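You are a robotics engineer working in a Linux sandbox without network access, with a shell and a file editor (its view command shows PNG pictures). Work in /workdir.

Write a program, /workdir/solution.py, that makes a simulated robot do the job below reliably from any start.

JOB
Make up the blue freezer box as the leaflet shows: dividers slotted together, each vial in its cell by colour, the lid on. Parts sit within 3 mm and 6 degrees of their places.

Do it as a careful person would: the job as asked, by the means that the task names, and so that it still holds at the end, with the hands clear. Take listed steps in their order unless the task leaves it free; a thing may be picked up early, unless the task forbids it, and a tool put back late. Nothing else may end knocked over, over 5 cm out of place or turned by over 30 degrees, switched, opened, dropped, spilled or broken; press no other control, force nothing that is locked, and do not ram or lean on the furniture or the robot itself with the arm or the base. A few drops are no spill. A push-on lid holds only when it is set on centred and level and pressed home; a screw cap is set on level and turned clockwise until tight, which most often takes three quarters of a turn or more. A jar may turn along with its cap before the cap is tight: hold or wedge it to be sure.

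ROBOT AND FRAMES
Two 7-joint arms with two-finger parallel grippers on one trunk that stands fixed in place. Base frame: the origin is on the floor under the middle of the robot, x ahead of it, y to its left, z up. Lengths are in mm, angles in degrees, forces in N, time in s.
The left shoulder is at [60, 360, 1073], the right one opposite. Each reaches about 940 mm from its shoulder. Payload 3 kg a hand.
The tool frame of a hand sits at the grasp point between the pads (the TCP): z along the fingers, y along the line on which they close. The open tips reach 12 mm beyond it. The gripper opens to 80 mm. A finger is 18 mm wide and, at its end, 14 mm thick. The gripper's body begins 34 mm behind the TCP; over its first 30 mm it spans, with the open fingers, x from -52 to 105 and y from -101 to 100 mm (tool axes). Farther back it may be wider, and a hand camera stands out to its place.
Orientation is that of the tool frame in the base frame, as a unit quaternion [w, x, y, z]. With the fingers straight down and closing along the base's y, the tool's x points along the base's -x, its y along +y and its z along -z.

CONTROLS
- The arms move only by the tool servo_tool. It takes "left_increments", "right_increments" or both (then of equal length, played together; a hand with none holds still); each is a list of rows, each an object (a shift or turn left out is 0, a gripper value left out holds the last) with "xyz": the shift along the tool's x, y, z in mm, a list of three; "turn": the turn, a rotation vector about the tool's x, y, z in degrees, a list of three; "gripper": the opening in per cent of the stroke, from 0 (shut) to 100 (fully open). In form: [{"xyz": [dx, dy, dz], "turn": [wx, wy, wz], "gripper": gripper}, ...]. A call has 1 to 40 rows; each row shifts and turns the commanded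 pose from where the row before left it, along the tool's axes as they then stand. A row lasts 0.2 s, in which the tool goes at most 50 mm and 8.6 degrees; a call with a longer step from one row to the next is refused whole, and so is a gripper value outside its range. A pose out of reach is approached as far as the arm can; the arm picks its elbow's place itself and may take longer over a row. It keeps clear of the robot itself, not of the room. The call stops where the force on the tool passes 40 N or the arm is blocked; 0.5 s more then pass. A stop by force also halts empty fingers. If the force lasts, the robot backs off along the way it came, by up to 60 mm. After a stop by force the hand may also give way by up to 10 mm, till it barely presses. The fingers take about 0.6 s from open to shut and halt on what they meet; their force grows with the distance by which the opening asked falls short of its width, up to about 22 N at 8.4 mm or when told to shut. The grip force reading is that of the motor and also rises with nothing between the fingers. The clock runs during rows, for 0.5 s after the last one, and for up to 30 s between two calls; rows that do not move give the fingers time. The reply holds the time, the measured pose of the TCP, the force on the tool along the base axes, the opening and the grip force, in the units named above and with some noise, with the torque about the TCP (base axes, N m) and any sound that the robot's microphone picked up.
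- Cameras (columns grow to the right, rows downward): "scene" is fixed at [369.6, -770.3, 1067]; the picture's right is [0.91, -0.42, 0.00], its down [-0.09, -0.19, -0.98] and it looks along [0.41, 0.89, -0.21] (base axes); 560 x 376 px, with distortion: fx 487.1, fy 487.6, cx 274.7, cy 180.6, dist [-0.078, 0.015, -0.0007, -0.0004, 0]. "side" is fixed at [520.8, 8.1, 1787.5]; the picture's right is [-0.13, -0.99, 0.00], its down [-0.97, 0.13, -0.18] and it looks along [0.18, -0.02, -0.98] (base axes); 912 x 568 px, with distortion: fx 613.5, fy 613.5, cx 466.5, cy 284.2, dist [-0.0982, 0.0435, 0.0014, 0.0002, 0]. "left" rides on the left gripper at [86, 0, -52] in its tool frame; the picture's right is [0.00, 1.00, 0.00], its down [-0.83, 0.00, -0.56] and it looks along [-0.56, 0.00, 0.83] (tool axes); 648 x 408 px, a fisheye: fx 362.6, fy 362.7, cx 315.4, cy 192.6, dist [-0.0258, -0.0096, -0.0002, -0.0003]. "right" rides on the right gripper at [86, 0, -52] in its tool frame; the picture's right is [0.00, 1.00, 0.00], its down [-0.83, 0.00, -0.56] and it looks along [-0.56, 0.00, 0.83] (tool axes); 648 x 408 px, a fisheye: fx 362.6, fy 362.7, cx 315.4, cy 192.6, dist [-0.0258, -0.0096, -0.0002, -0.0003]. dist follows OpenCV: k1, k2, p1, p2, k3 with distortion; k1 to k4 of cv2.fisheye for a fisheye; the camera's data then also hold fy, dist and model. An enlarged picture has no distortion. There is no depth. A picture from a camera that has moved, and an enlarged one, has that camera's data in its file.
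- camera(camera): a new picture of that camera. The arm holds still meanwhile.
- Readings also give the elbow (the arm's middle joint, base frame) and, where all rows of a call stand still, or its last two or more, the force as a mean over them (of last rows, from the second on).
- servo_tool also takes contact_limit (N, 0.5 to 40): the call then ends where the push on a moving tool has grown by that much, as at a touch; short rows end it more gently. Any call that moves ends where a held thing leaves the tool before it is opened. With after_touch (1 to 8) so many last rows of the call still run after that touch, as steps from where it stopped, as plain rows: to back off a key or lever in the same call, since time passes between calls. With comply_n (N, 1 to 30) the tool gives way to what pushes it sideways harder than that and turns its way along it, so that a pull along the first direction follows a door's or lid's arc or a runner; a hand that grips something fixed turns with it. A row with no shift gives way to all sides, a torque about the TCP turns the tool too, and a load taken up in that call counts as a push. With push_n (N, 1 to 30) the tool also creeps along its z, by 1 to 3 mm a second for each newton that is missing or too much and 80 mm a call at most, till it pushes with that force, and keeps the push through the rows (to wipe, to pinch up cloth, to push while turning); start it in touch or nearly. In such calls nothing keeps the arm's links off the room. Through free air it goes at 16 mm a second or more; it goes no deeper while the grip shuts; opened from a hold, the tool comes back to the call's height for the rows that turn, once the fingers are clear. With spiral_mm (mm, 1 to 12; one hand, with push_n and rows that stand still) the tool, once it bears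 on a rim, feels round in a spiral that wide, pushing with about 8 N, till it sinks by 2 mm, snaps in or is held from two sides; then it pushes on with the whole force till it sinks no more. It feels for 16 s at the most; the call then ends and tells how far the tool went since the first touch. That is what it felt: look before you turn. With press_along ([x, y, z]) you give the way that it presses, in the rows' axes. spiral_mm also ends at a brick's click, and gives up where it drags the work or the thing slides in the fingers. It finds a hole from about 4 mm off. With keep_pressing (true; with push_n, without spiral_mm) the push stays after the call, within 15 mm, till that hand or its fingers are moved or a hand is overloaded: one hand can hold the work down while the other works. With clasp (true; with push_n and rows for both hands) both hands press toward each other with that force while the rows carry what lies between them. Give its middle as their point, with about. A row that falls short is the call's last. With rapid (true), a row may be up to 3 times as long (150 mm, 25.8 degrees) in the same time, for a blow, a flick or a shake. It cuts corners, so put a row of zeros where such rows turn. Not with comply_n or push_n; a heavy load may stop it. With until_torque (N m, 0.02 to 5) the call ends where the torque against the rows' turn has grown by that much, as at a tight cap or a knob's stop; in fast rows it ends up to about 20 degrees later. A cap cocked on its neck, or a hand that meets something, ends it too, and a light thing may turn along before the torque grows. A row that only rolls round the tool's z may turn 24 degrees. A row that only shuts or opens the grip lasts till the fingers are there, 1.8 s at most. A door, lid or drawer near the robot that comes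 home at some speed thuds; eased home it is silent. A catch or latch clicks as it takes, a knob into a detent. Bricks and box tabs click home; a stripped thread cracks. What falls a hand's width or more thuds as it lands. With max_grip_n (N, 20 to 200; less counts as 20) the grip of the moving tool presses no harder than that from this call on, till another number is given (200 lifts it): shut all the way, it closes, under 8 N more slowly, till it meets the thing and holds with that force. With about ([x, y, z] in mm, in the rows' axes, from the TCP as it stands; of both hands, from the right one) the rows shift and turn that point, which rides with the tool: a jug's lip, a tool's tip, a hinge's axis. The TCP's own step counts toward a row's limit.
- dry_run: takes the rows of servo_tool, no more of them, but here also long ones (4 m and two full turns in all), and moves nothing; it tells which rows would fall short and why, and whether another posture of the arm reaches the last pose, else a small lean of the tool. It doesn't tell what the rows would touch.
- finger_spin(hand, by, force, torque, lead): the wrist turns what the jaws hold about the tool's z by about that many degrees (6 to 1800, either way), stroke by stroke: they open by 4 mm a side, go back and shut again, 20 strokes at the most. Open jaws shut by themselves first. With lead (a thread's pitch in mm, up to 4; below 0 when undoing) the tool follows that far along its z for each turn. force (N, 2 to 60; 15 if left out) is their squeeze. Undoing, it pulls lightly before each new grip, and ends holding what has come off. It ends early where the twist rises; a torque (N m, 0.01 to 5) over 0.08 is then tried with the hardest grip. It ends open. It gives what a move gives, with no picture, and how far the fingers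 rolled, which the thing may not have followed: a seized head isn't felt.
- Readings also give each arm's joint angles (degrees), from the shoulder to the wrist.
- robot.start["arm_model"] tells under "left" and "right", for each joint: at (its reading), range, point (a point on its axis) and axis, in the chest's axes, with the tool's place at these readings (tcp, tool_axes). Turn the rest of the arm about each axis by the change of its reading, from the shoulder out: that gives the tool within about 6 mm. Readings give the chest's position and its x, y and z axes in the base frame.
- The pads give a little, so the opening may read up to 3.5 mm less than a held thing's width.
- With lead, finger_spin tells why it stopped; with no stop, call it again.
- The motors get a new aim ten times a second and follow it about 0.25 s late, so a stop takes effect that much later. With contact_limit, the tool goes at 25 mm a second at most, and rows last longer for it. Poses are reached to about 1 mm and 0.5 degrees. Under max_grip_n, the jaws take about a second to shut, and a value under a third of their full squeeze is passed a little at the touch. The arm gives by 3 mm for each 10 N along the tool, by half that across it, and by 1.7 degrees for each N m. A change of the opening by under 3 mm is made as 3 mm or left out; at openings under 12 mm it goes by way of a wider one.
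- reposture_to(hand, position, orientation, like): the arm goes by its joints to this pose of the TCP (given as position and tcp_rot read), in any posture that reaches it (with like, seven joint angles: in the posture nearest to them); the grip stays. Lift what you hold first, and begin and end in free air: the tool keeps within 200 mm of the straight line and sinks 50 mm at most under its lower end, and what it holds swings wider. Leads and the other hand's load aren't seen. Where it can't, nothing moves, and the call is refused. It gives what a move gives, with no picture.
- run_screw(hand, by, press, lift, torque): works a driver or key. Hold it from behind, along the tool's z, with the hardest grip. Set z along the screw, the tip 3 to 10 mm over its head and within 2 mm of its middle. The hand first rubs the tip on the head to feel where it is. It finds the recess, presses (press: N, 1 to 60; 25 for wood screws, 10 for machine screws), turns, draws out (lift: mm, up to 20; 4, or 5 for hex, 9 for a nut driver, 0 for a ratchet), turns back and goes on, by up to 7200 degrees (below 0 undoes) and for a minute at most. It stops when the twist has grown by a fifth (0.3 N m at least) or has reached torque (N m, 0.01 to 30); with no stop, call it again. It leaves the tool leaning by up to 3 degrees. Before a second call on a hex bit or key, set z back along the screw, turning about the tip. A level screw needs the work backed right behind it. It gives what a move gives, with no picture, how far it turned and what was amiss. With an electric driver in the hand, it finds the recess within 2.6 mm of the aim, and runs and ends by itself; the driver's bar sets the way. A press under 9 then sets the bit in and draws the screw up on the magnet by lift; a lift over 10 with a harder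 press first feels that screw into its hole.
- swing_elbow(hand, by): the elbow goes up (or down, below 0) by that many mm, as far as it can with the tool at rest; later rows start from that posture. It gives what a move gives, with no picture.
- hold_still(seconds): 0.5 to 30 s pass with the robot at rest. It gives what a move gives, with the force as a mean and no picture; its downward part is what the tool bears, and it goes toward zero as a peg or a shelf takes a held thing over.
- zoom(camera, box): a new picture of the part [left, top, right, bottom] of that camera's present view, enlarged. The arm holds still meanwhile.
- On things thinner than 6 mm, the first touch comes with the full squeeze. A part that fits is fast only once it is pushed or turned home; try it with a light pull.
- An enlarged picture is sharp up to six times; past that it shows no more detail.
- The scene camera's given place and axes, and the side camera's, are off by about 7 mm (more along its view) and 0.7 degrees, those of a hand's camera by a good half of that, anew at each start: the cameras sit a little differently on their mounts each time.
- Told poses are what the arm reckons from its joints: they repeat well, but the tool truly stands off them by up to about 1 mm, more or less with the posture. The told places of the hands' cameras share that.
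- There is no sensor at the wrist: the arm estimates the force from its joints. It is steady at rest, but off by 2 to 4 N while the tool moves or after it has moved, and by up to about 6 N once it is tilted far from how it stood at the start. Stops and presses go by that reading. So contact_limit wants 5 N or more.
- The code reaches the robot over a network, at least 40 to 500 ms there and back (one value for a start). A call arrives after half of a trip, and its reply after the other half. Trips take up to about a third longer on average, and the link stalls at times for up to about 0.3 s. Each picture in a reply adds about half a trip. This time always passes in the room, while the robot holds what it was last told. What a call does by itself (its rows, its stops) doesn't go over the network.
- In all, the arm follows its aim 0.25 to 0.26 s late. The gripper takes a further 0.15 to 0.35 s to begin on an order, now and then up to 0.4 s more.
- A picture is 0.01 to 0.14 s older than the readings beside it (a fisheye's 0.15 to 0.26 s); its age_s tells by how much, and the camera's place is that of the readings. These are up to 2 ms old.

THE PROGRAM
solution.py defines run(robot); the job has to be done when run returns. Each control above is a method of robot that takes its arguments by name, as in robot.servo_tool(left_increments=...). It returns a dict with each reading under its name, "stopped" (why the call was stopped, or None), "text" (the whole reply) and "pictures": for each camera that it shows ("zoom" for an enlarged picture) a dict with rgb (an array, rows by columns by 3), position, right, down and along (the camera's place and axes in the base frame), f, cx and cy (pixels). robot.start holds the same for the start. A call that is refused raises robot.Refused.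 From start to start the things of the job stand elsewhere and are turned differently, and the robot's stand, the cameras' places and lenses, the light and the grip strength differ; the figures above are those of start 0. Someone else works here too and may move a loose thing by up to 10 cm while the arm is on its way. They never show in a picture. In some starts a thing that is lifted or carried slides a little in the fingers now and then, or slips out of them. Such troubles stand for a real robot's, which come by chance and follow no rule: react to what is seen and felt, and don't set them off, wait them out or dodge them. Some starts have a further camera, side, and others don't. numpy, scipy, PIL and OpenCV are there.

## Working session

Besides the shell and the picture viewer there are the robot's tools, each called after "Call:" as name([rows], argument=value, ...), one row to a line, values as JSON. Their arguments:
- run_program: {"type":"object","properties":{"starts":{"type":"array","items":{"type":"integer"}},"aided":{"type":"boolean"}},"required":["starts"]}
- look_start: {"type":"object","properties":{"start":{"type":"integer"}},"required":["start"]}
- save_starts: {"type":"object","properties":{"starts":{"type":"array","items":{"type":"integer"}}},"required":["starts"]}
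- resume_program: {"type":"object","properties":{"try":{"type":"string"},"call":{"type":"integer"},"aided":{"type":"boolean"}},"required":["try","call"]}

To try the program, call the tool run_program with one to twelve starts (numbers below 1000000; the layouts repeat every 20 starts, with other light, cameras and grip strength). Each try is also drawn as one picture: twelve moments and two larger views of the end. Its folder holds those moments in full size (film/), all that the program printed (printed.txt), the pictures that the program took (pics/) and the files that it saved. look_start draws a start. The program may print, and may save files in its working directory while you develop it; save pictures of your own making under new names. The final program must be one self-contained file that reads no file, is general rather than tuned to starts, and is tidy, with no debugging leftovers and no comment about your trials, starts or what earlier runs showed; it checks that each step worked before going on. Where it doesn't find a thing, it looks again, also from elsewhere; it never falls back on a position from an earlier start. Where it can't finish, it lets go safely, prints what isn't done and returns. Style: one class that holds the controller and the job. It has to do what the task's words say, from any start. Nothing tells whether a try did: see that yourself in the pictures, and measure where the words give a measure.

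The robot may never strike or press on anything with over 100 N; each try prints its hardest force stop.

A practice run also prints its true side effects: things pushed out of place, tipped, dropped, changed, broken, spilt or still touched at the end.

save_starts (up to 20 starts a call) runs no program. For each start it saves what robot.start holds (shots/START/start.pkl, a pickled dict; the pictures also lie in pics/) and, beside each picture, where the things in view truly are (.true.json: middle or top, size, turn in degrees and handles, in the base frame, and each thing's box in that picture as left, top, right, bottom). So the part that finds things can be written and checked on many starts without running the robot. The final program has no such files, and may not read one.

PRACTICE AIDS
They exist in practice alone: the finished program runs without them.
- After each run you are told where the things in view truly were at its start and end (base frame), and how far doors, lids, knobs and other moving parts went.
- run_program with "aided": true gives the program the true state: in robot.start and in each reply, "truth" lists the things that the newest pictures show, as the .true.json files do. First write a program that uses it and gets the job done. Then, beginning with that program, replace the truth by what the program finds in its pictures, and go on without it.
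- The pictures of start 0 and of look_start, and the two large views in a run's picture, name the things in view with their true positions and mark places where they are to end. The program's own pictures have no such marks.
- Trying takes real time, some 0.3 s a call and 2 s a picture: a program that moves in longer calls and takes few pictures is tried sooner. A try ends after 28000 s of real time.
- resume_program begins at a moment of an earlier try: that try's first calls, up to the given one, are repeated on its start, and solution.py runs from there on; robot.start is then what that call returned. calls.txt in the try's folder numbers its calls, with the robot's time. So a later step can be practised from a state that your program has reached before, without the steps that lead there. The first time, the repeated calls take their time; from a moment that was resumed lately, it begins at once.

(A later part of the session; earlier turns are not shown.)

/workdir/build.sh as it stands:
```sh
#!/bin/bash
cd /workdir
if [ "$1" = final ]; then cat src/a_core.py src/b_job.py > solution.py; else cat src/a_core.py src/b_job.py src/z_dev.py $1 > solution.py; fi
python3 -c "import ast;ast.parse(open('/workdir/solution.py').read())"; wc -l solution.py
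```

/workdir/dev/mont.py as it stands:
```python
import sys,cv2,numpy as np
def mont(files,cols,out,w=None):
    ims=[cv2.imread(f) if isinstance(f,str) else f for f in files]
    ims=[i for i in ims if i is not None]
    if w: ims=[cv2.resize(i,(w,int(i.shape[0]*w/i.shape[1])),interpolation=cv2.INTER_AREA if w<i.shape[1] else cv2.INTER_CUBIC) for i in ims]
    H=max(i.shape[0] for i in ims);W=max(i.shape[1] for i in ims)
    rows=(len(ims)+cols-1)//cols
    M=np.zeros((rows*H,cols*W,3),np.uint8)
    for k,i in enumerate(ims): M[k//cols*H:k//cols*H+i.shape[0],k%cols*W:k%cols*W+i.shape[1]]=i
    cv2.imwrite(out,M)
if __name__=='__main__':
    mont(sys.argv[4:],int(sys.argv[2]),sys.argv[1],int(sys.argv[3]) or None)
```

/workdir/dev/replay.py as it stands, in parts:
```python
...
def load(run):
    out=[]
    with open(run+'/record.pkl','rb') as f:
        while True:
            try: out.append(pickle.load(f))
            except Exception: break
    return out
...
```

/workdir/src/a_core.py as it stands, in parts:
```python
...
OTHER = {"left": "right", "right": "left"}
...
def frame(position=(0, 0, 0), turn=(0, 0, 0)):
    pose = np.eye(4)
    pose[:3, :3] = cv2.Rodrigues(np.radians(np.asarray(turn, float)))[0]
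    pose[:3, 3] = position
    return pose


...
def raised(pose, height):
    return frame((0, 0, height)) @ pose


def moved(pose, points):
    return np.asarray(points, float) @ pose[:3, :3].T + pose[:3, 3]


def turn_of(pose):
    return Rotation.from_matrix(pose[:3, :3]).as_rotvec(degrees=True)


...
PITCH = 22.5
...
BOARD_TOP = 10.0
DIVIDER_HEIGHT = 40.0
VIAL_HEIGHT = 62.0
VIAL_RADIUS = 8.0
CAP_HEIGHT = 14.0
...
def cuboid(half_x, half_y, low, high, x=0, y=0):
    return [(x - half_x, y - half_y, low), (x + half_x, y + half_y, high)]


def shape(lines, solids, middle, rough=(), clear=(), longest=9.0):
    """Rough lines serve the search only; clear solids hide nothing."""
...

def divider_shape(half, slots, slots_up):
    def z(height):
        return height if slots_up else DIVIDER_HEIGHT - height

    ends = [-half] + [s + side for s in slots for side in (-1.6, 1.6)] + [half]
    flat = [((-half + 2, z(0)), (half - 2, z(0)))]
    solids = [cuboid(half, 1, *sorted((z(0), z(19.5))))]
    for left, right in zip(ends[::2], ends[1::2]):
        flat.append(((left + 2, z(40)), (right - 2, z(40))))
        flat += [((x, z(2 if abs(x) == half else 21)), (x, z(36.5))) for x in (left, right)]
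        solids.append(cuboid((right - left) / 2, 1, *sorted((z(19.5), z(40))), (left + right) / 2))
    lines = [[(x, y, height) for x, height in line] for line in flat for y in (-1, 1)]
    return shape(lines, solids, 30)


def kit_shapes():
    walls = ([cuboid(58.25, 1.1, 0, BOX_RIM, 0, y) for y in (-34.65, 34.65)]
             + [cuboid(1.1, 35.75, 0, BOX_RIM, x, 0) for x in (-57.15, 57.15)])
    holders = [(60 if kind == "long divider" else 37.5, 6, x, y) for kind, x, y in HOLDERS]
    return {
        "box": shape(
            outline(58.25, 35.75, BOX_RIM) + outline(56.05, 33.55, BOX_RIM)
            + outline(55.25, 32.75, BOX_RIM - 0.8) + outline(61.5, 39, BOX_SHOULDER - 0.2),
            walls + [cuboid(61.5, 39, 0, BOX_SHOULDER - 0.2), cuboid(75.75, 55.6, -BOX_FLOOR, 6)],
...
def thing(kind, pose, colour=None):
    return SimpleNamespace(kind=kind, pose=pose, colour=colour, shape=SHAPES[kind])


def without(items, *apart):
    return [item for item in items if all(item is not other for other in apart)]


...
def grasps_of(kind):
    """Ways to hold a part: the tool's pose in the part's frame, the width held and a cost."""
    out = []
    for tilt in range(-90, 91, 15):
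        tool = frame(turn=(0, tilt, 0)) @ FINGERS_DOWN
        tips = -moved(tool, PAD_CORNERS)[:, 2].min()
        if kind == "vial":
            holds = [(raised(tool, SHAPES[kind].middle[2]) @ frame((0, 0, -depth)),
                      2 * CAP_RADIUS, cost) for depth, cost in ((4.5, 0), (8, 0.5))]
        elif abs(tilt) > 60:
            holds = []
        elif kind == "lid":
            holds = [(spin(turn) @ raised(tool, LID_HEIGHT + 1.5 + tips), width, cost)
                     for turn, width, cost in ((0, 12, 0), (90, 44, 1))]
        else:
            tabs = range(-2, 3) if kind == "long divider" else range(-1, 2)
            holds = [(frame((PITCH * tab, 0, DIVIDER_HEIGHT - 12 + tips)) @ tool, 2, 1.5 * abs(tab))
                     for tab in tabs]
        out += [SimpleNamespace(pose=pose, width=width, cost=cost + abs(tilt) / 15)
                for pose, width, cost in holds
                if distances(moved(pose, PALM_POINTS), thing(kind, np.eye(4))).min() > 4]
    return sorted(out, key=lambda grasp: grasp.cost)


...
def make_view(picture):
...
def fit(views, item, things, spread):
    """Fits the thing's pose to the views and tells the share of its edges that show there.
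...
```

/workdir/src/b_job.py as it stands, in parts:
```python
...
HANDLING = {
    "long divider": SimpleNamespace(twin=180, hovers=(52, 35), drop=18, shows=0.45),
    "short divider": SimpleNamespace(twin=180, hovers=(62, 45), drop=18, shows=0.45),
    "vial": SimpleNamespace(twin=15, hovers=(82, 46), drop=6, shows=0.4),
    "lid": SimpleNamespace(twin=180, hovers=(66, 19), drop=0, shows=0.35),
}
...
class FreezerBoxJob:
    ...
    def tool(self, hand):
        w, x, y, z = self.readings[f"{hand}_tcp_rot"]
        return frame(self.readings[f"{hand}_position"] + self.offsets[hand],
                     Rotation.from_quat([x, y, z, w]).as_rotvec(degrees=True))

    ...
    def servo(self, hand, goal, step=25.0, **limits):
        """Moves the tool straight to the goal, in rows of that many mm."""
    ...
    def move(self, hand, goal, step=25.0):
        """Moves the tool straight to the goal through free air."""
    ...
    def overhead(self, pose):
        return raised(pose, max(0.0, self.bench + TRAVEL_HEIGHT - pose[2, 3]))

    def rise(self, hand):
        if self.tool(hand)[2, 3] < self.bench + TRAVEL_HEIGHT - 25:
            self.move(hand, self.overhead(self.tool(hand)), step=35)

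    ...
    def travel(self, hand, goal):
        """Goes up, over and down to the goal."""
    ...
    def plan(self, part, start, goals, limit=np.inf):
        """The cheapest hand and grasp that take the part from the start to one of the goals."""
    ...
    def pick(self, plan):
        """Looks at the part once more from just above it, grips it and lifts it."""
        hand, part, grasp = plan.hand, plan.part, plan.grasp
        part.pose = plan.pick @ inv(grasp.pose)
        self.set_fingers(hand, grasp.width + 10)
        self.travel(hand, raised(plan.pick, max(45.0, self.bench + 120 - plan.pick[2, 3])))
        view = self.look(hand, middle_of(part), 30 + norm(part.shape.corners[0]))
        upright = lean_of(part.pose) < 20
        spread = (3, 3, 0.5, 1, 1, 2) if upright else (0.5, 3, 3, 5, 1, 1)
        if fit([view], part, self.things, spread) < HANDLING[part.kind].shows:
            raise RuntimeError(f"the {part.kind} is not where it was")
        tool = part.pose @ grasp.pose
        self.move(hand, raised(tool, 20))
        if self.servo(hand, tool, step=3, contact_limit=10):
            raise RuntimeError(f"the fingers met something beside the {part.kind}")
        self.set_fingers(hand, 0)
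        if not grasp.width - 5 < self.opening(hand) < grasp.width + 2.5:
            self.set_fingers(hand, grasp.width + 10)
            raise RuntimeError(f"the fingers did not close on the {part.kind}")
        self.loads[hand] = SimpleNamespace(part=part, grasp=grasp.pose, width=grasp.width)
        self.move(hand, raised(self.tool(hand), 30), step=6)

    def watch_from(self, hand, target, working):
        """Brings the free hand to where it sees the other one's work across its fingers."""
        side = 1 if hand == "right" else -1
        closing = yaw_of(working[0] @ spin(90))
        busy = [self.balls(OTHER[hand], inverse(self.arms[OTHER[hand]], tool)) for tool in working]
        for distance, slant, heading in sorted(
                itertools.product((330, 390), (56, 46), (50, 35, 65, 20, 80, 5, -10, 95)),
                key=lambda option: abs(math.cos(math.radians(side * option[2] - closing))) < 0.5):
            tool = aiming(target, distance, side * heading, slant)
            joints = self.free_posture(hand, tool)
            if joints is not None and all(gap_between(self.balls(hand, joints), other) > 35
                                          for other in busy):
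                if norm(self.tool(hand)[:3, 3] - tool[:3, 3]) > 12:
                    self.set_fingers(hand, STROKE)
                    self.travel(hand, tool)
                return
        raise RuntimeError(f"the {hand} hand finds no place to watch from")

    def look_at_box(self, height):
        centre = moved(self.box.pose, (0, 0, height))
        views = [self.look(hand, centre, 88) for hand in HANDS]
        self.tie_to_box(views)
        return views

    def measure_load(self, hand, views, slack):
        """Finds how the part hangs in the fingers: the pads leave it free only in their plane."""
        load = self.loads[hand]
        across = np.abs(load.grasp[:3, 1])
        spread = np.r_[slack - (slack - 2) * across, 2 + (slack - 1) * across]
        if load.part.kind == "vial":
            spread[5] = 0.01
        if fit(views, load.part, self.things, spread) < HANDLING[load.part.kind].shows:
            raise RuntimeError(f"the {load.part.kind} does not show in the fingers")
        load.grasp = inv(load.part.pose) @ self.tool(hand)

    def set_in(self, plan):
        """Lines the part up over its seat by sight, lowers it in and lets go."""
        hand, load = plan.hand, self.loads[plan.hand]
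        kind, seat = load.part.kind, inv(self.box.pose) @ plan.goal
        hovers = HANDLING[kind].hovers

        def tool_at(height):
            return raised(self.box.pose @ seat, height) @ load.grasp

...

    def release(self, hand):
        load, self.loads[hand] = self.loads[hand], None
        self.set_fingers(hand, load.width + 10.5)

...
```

View /tmp/m.png

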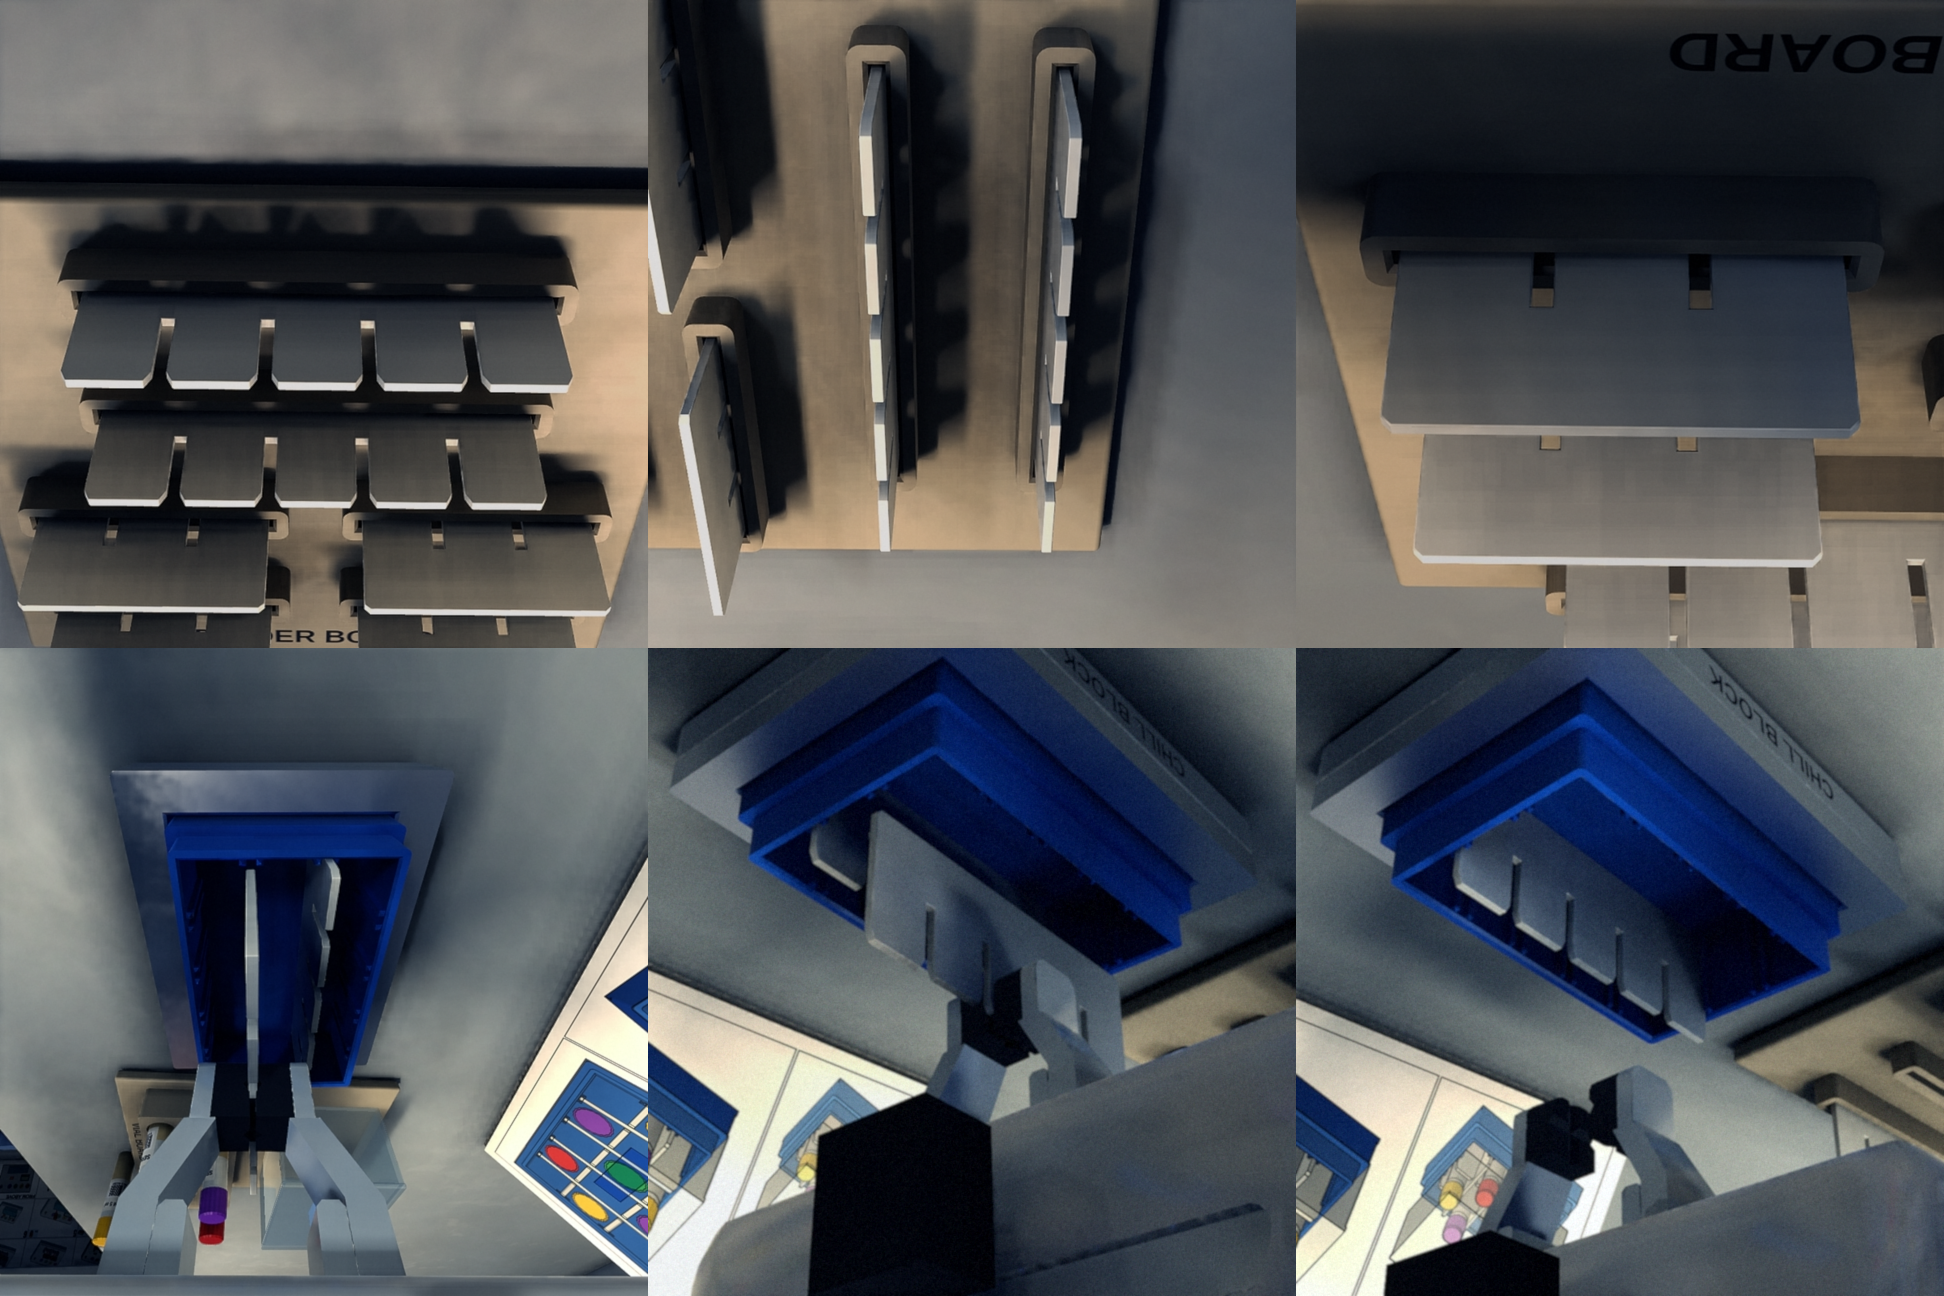

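```bash
cd /workdir; python3 - <<'E'
p='src/a_core.py'; s=open(p).read()
a=s.index('def divider_shape('); b=s.index('def kit_shapes(')
s=s[:a]+'''def divider_shape(half, slots, slots_up, thick=1.0, slot=1.6):
    def z(height):
        return height if slots_up else DIVIDER_HEIGHT - height

    ends = [-half] + [s + side for s in slots for side in (-slot, slot)] + [half]
    flat = [((-half + 2, z(0)), (half - 2, z(0)))]
    solids = [cuboid(half, thick, *sorted((z(0), z(19.5))))]
    for left, right in zip(ends[::2], ends[1::2]):
        flat.append(((left + 2, z(40)), (right - 2, z(40))))
        flat += [((x, z(2 if abs(x) == half else 21)), (x, z(36.5))) for x in (left, right)]
        solids.append(cuboid((right - left) / 2, thick, *sorted((z(19.5), z(40))),
                             (left + right) / 2))
    lines = [[(x, y, height) for x, height in line] for line in flat for y in (-thick, thick)]
    return shape(lines, solids, 30)


'''+s[b:]
open(p,'w').write(s)
E
cd dev; cat > t10.py <<'E'
from dv import *
import copy
D=pickle.load(open('/tmp/D.pkl','rb'))
M=frame([-0.95,-2.67,0.47],[-0.12,0.53,-0.86])
def V(f):
    r=pickle.load(open('../runs/'+f+'.pkl','rb')); v=make_view(list(r['pictures'].values())[0]); v.pose=v.told@M; return v
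T=pickle.load(open('../runs/006_start16/ld1.pkl','rb'))['truth']
L=[thing(t['name'],frame((*t['centre'][:2],750),(0,0,t['yaw']))) for t in T if t['name'].endswith('divider')]
B=[thing(t['name'],frame((*t['centre'][:2],740),(0,0,t['yaw']))) for t in T if t['name']=='divider board']
for it in L:
    if it.kind=='long divider':
        for f in ('006_start16/ld1','006_start16/ld2'): D.append(('h',[V(f)],it,without(L,it)+B))
def score(half,thick,slot):
    sh=divider_shape(half,PITCH*np.arange(-1.5,2),True,thick,slot); out=[]
    for c,vs,it,oth in D:
        for v in vs:
            i=copy.copy(it); i.shape=sh
            out.append(fit([v],i,oth,(2,2,2,1,1,1)))
    return np.array(out)
for th in (1,1.1,1.2,1.3,1.4,1.5): s=score(54.65,th,1.6); print('th',th,s.mean().round(3),s[-4:])
for sl in (1.3,1.45,1.6,1.75,1.9): s=score(54.65,1.2,sl); print('slot',sl,s.mean().round(3),s[-4:])
for h in (54.2,54.4,54.6,54.8,55,55.2): s=score(h,1.2,1.6); print('half',h,s.mean().round(3),s[-4:])
E
time python3 t10.py
```

```text
th 1 0.768 [0.82 0.73 0.81 0.79]
th 1.1 0.805 [0.88 0.9  0.88 0.88]
th 1.2 0.852 [0.91 0.93 0.95 0.93]
th 1.3 0.883 [0.92 0.84 0.93 0.87]
th 1.4 0.856 [0.89 0.72 0.87 0.8 ]
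th 1.5 0.781 [0.83 0.67 0.78 0.79]
slot 1.3 0.832 [0.82 0.89 0.82 0.91]
slot 1.45 0.846 [0.91 0.92 0.88 0.92]
slot 1.6 0.852 [0.91 0.93 0.95 0.93]
slot 1.75 0.851 [0.86 0.93 0.91 0.93]
slot 1.9 0.843 [0.79 0.93 0.82 0.93]
half 54.2 0.842 [0.9  0.92 0.89 0.94]
half 54.4 0.849 [0.92 0.92 0.94 0.93]
half 54.6 0.852 [0.91 0.93 0.93 0.93]
half 54.8 0.854 [0.91 0.93 0.92 0.93]
half 55 0.848 [0.89 0.92 0.88 0.93]
half 55.2 0.846 [0.85 0.92 0.89 0.93]
real	0m15.677s
user	0m30.813s
sys	0m0.124s
```

```bash
cd /workdir; python3 - <<'E'
p='src/a_core.py'; s=open(p).read()
s=s.replace('''def divider_shape(half, slots, slots_up, thick=1.0, slot=1.6):
    def z(height):
        return height if slots_up else DIVIDER_HEIGHT - height

    ends = [-half] + [s + side for s in slots for side in (-slot, slot)] + [half]
''','''def divider_shape(half, slots, slots_up):
    def z(height):
        return height if slots_up else DIVIDER_HEIGHT - height

    thick = DIVIDER_THICKNESS / 2
    ends = [-half] + [s + side for s in slots for side in (-1.65, 1.65)] + [half]
''').replace("DIVIDER_HEIGHT = 40.0\n","DIVIDER_HEIGHT = 40.0\nDIVIDER_THICKNESS = 2.5\n").replace("54.65","54.7").replace("32.15","32.2")
s=s.replace('''            holds = [(frame((PITCH * tab, 0, DIVIDER_HEIGHT - 12 + tips)) @ tool, 2, 1.5 * abs(tab))
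                     for tab in tabs]''','''            holds = [(frame((PITCH * tab, 0, DIVIDER_HEIGHT - 12 + tips)) @ tool,
                      DIVIDER_THICKNESS, 1.5 * abs(tab)) for tab in tabs]''')
open(p,'w').write(s)
p='src/b_job.py'; s=open(p).read()
s=s.replace("(56, 46), (50,","(63, 52), (50,")
a=s.index('    def set_in('); b=s.index('    def release(')
s=s[:a]+'''    def creep(self, hand, goal, heights):
        """Goes down to the goal in small steps, taking out what the arm strays to the side."""
        bias = np.zeros(3)
        for height in heights:
            if self.servo(hand, frame(bias) @ raised(goal, height), step=2, contact_limit=10):
                break
            print("   stray", (self.tool(hand) - goal)[:3, 3] - (0, 0, height))
            bias[:2] += 0.6 * (goal - self.tool(hand))[:2, 3]
        return frame(bias)

    def set_in(self, plan):
        """Lines the part up over its seat by sight, lowers it in and lets go."""
        hand, load = plan.hand, self.loads[plan.hand]
        kind, seat = load.part.kind, inv(self.box.pose) @ plan.goal
        high, entry = HANDLING[kind].hovers

        def tool_at(height):
            return raised(self.box.pose @ seat, height) @ load.grasp

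        def line_up(height, slack):
            for _ in range(3):
                self.move(hand, tool_at(height), step=12)
                self.measure_load(hand, self.look_at_box(35 + height / 2), slack)
                off = inv(raised(self.box.pose @ seat, height)) @ load.part.pose
                if norm(off[:3, 3]) < 3 and norm(turn_of(off)) < 2.5:
                    break

        self.travel(hand, tool_at(high))
        self.watch_from(OTHER[hand], moved(self.box.pose, (0, 0, 50)),
                        [tool_at(0), self.overhead(tool_at(0))])
        line_up(high, 8)
        for limit in (10, 12, 15, 18):
            line_up(entry + 9, 6)
            bias = self.creep(hand, tool_at(entry), (6, 3.5, 1))
            self.servo(hand, bias @ tool_at(plan.gap), step=2.5, contact_limit=limit)
            left = (self.tool(hand) - tool_at(plan.gap))[2, 3]
            print("   end", (self.tool(hand) - tool_at(plan.gap))[:3, 3], plan.gap)
            if left < 2.5:
                break
            self.move(hand, raised(self.tool(hand), entry + 9 - plan.gap - left), step=6)
        else:
            raise RuntimeError(f"the {kind} stuck {left:.0f} mm above its seat")
        if kind == "lid":
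            self.servo(hand, raised(self.tool(hand), -10), step=1, contact_limit=25)
        self.release(hand)
        load.part.pose = self.box.pose @ seat
        self.move(hand, raised(self.aims[hand], high - plan.gap), step=12)

'''+s[b:]
s=s.replace("hovers=(52, 35)","hovers=(54, 30)").replace("hovers=(62, 45)","hovers=(64, 40)").replace("hovers=(82, 46)","hovers=(82, 40)").replace("hovers=(66, 19)","hovers=(66, 14)")
s=s.replace("self.move(hand, raised(self.tool(hand), 30), step=6)","self.move(hand, raised(self.aims[hand], 30), step=6)")
s=s.replace("self.move(hand, self.overhead(self.tool(hand)), step=35)","self.move(hand, self.overhead(self.aims[hand]), step=35)")
s=s.replace("2 + (slack - 1) * across]","1 + slack * across]")
open(p,'w').write(s)
E
./build.sh
```

```text
1379 solution.py
```

Call:
run_program(starts=[1], aided=true)

```text
start 1: the program ran to its end; ended at 747 s after 527 calls; force stops 0; side effects: none; picture: runs/011_start1/film.png
truly, at the start (base frame, mm): long divider middle [616.0, 288.0, 770.0], turned -85.0 degrees; long divider middle [654.0, 291.0, 770.0], turned -85.0 degrees; short divider middle [530.0, 325.0, 770.0], turned -85.0 degrees; short divider middle [538.0, 236.0, 770.0], turned -85.0 degrees; short divider middle [570.0, 329.0, 770.0], turned -85.0 degrees; short divider middle [578.0, 239.0, 770.0], turned -85.0 degrees; red vial middle [546.0, -88.0, 781.0], turned -95.0 degrees; yellow vial middle [543.0, -128.0, 781.0], turned -95.0 degrees; purple vial middle [539.0, -167.0, 781.0], turned -95.0 degrees; green vial middle [535.0, -207.0, 781.0], turned -95.0 degrees; purple vial middle [582.0, -111.0, 781.0], turned -95.0 degrees; red vial middle [579.0, -151.0, 781.0], turned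 -95.0 degrees; yellow vial middle [494.0, -188.0, 771.0], turned 150.0 degrees; box lid middle [658.0, -158.0, 783.0], turned -95.0 degrees; vial board middle [607.0, -154.0, 755.0], turned -95.0 degrees; divider board middle [584.0, 285.0, 751.0], turned -85.0 degrees
truly, at the end (base frame, mm): long divider middle [630.0, 50.0, 782.0], turned -90.0 degrees; long divider middle [608.0, 50.0, 782.0], turned -90.0 degrees; short divider middle [619.0, 16.0, 782.0], turned 0.0 degrees; short divider middle [619.0, 39.0, 782.0], turned -180.0 degrees; short divider middle [619.0, 84.0, 782.0], turned 0.0 degrees; short divider middle [619.0, 61.0, 782.0], turned 0.0 degrees; red vial middle [641.0, 73.0, 793.0], turned -83.0 degrees; yellow vial middle [618.0, 95.0, 793.0], turned -70.0 degrees; purple vial middle [595.0, 72.0, 793.0], turned -63.0 degrees; green vial middle [619.0, 49.0, 793.0], turned -43.0 degrees; purple vial middle [641.0, 28.0, 793.0], turned -110.0 degrees; red vial middle [596.0, 29.0, 793.0], turned -56.0 degrees; yellow vial middle [619.0, 6.0, 793.0], turned 151.0 degrees; box lid middle [619.0, 51.0, 811.0], turned -90.0 degrees; divider board middle [584.0, 285.0, 751.0], turned -85.0 degrees; vial board middle [607.0, -154.0, 755.0], turned -95.0 degrees
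_to_box  box n=1 q=0.62 at [618.49  49.2  762.94] yaw -90.0 lean 0.3 d [ 0.9 -0.1  0. ] [ 0.    0.   -0.01]
   [509] fit measure_load  lid n=2 q=0.47 at [618.    50.57 847.4 ] yaw 90.3 lean 0.8 d [ 1.03 -0.1   2.58] [0.69 0.01 0.64]
   [510] t=722.7 servo right [619.9, 47.9, 865.4] w 11.5 F [0.1, -0.3, -1.5]  
   [513] fit tie_to_box  box n=2 q=0.67 at [618.53  50.03 762.94] yaw -90.0 lean 0.3 d [ 0.07 -0.07  0.  ] [ 0.   -0.    0.03]
   [513] fit tie_to_box  box n=1 q=0.86 at [618.72  49.84 762.76] yaw -90.0 lean 0.3 d [ 0.19  0.18 -0.18] [ 0.01 -0.01  0.01]
   [513] fit tie_to_box  box n=1 q=0.53 at [618.5   49.11 762.98] yaw -90.0 lean 0.3 d [ 0.92 -0.02  0.04] [-0.   -0.   -0.01]
   [513] fit measure_load  lid n=2 q=0.55 at [620.51  48.61 800.35] yaw 89.2 lean 0.6 d [-0.87 -0.62 -1.65] [-0.66  0.34 -0.67]
   [514] t=725.9 servo right [619.5, 48.1, 864.2] w 11.5 F [-1.8, -0.6, -1.2] {'contact_limit': 10} 
   stray [ 0.52 -0.98 -0.  ]
   [515] t=727.0 servo right [618.3, 49.5, 861.2] w 11.5 F [-1.4, -0.2, -1.8] {'contact_limit': 10} 
   stray [-0.68  0.42 -0.5 ]
   [516] t=728.1 servo right [619.0, 49.3, 858.5] w 11.5 F [-0.7, 0.2, -2.2] {'contact_limit': 10} 
   stray [ 0.02  0.22 -0.7 ]
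   [517] t=730.2 servo right [619.3, 49.6, 844.3] w 11.5 F [-1.6, -0.3, -0.9] {'contact_limit': 10} 
   end [0.32 0.52 0.1 ] 0.0
   [518] t=732.9 servo right [619.7, 49.8, 843.2] w 11.5 F [-4.5, -1.6, 13.7] {'contact_limit': 25} 
   [519] t=735.0 servo right [619.7, 49.8, 843.2] w 22.8 F [-1.9, -0.3, -0.7]  
   [520] t=736.9 servo right [619.2, 49.1, 900.3] w 22.8 F [-2.2, -0.6, -0.6]  
   [521] t=737.8 servo right [619.6, 50.2, 909.0] w 22.8 F [-0.2, -0.4, -2.4]  
   [524] fit tie_to_box  box n=2 q=0.70 at [618.74  50.57 763.02] yaw -90.0 lean 0.3 d [-0.54  0.21  0.07] [ 0.    0.   -0.02]
   [524] fit tie_to_box  box n=1 q=0.84 at [618.96  50.28 762.8 ] yaw -90.0 lean 0.3 d [ 0.28  0.22 -0.21] [ 0.01 -0.01  0.03]
   [524] fit tie_to_box  box n=1 q=0.64 at [618.74  49.12 762.72] yaw -90.0 lean 0.3 d [ 1.44 -0.   -0.29] [ 0.   -0.   -0.04]
   [524] fit check_seat  lid n=2 q=0.56 at [618.84  50.52 778.87] yaw 90.1 lean 0.7 d [ 0.7  -0.74 -0.08] [0.49 0.17 0.02]
lid: shows 0.56, off by [ 0.5 -0.2 -0.1] [0.5 0.2 0. ]
   [525] t=742.8 repos left [429.0, 414.9, 1070.3] w 80.1 F [1.0, 0.6, 0.4]  
   [526] t=743.8 servo right [619.7, 50.1, 941.3] w 22.8 F [-1.3, 1.0, -1.6]  
   [527] t=746.5 repos right [430.6, -414.6, 1071.4] w 22.8 F [-0.3, 0.4, -1.3]  
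real time 1091 cpu 37
```

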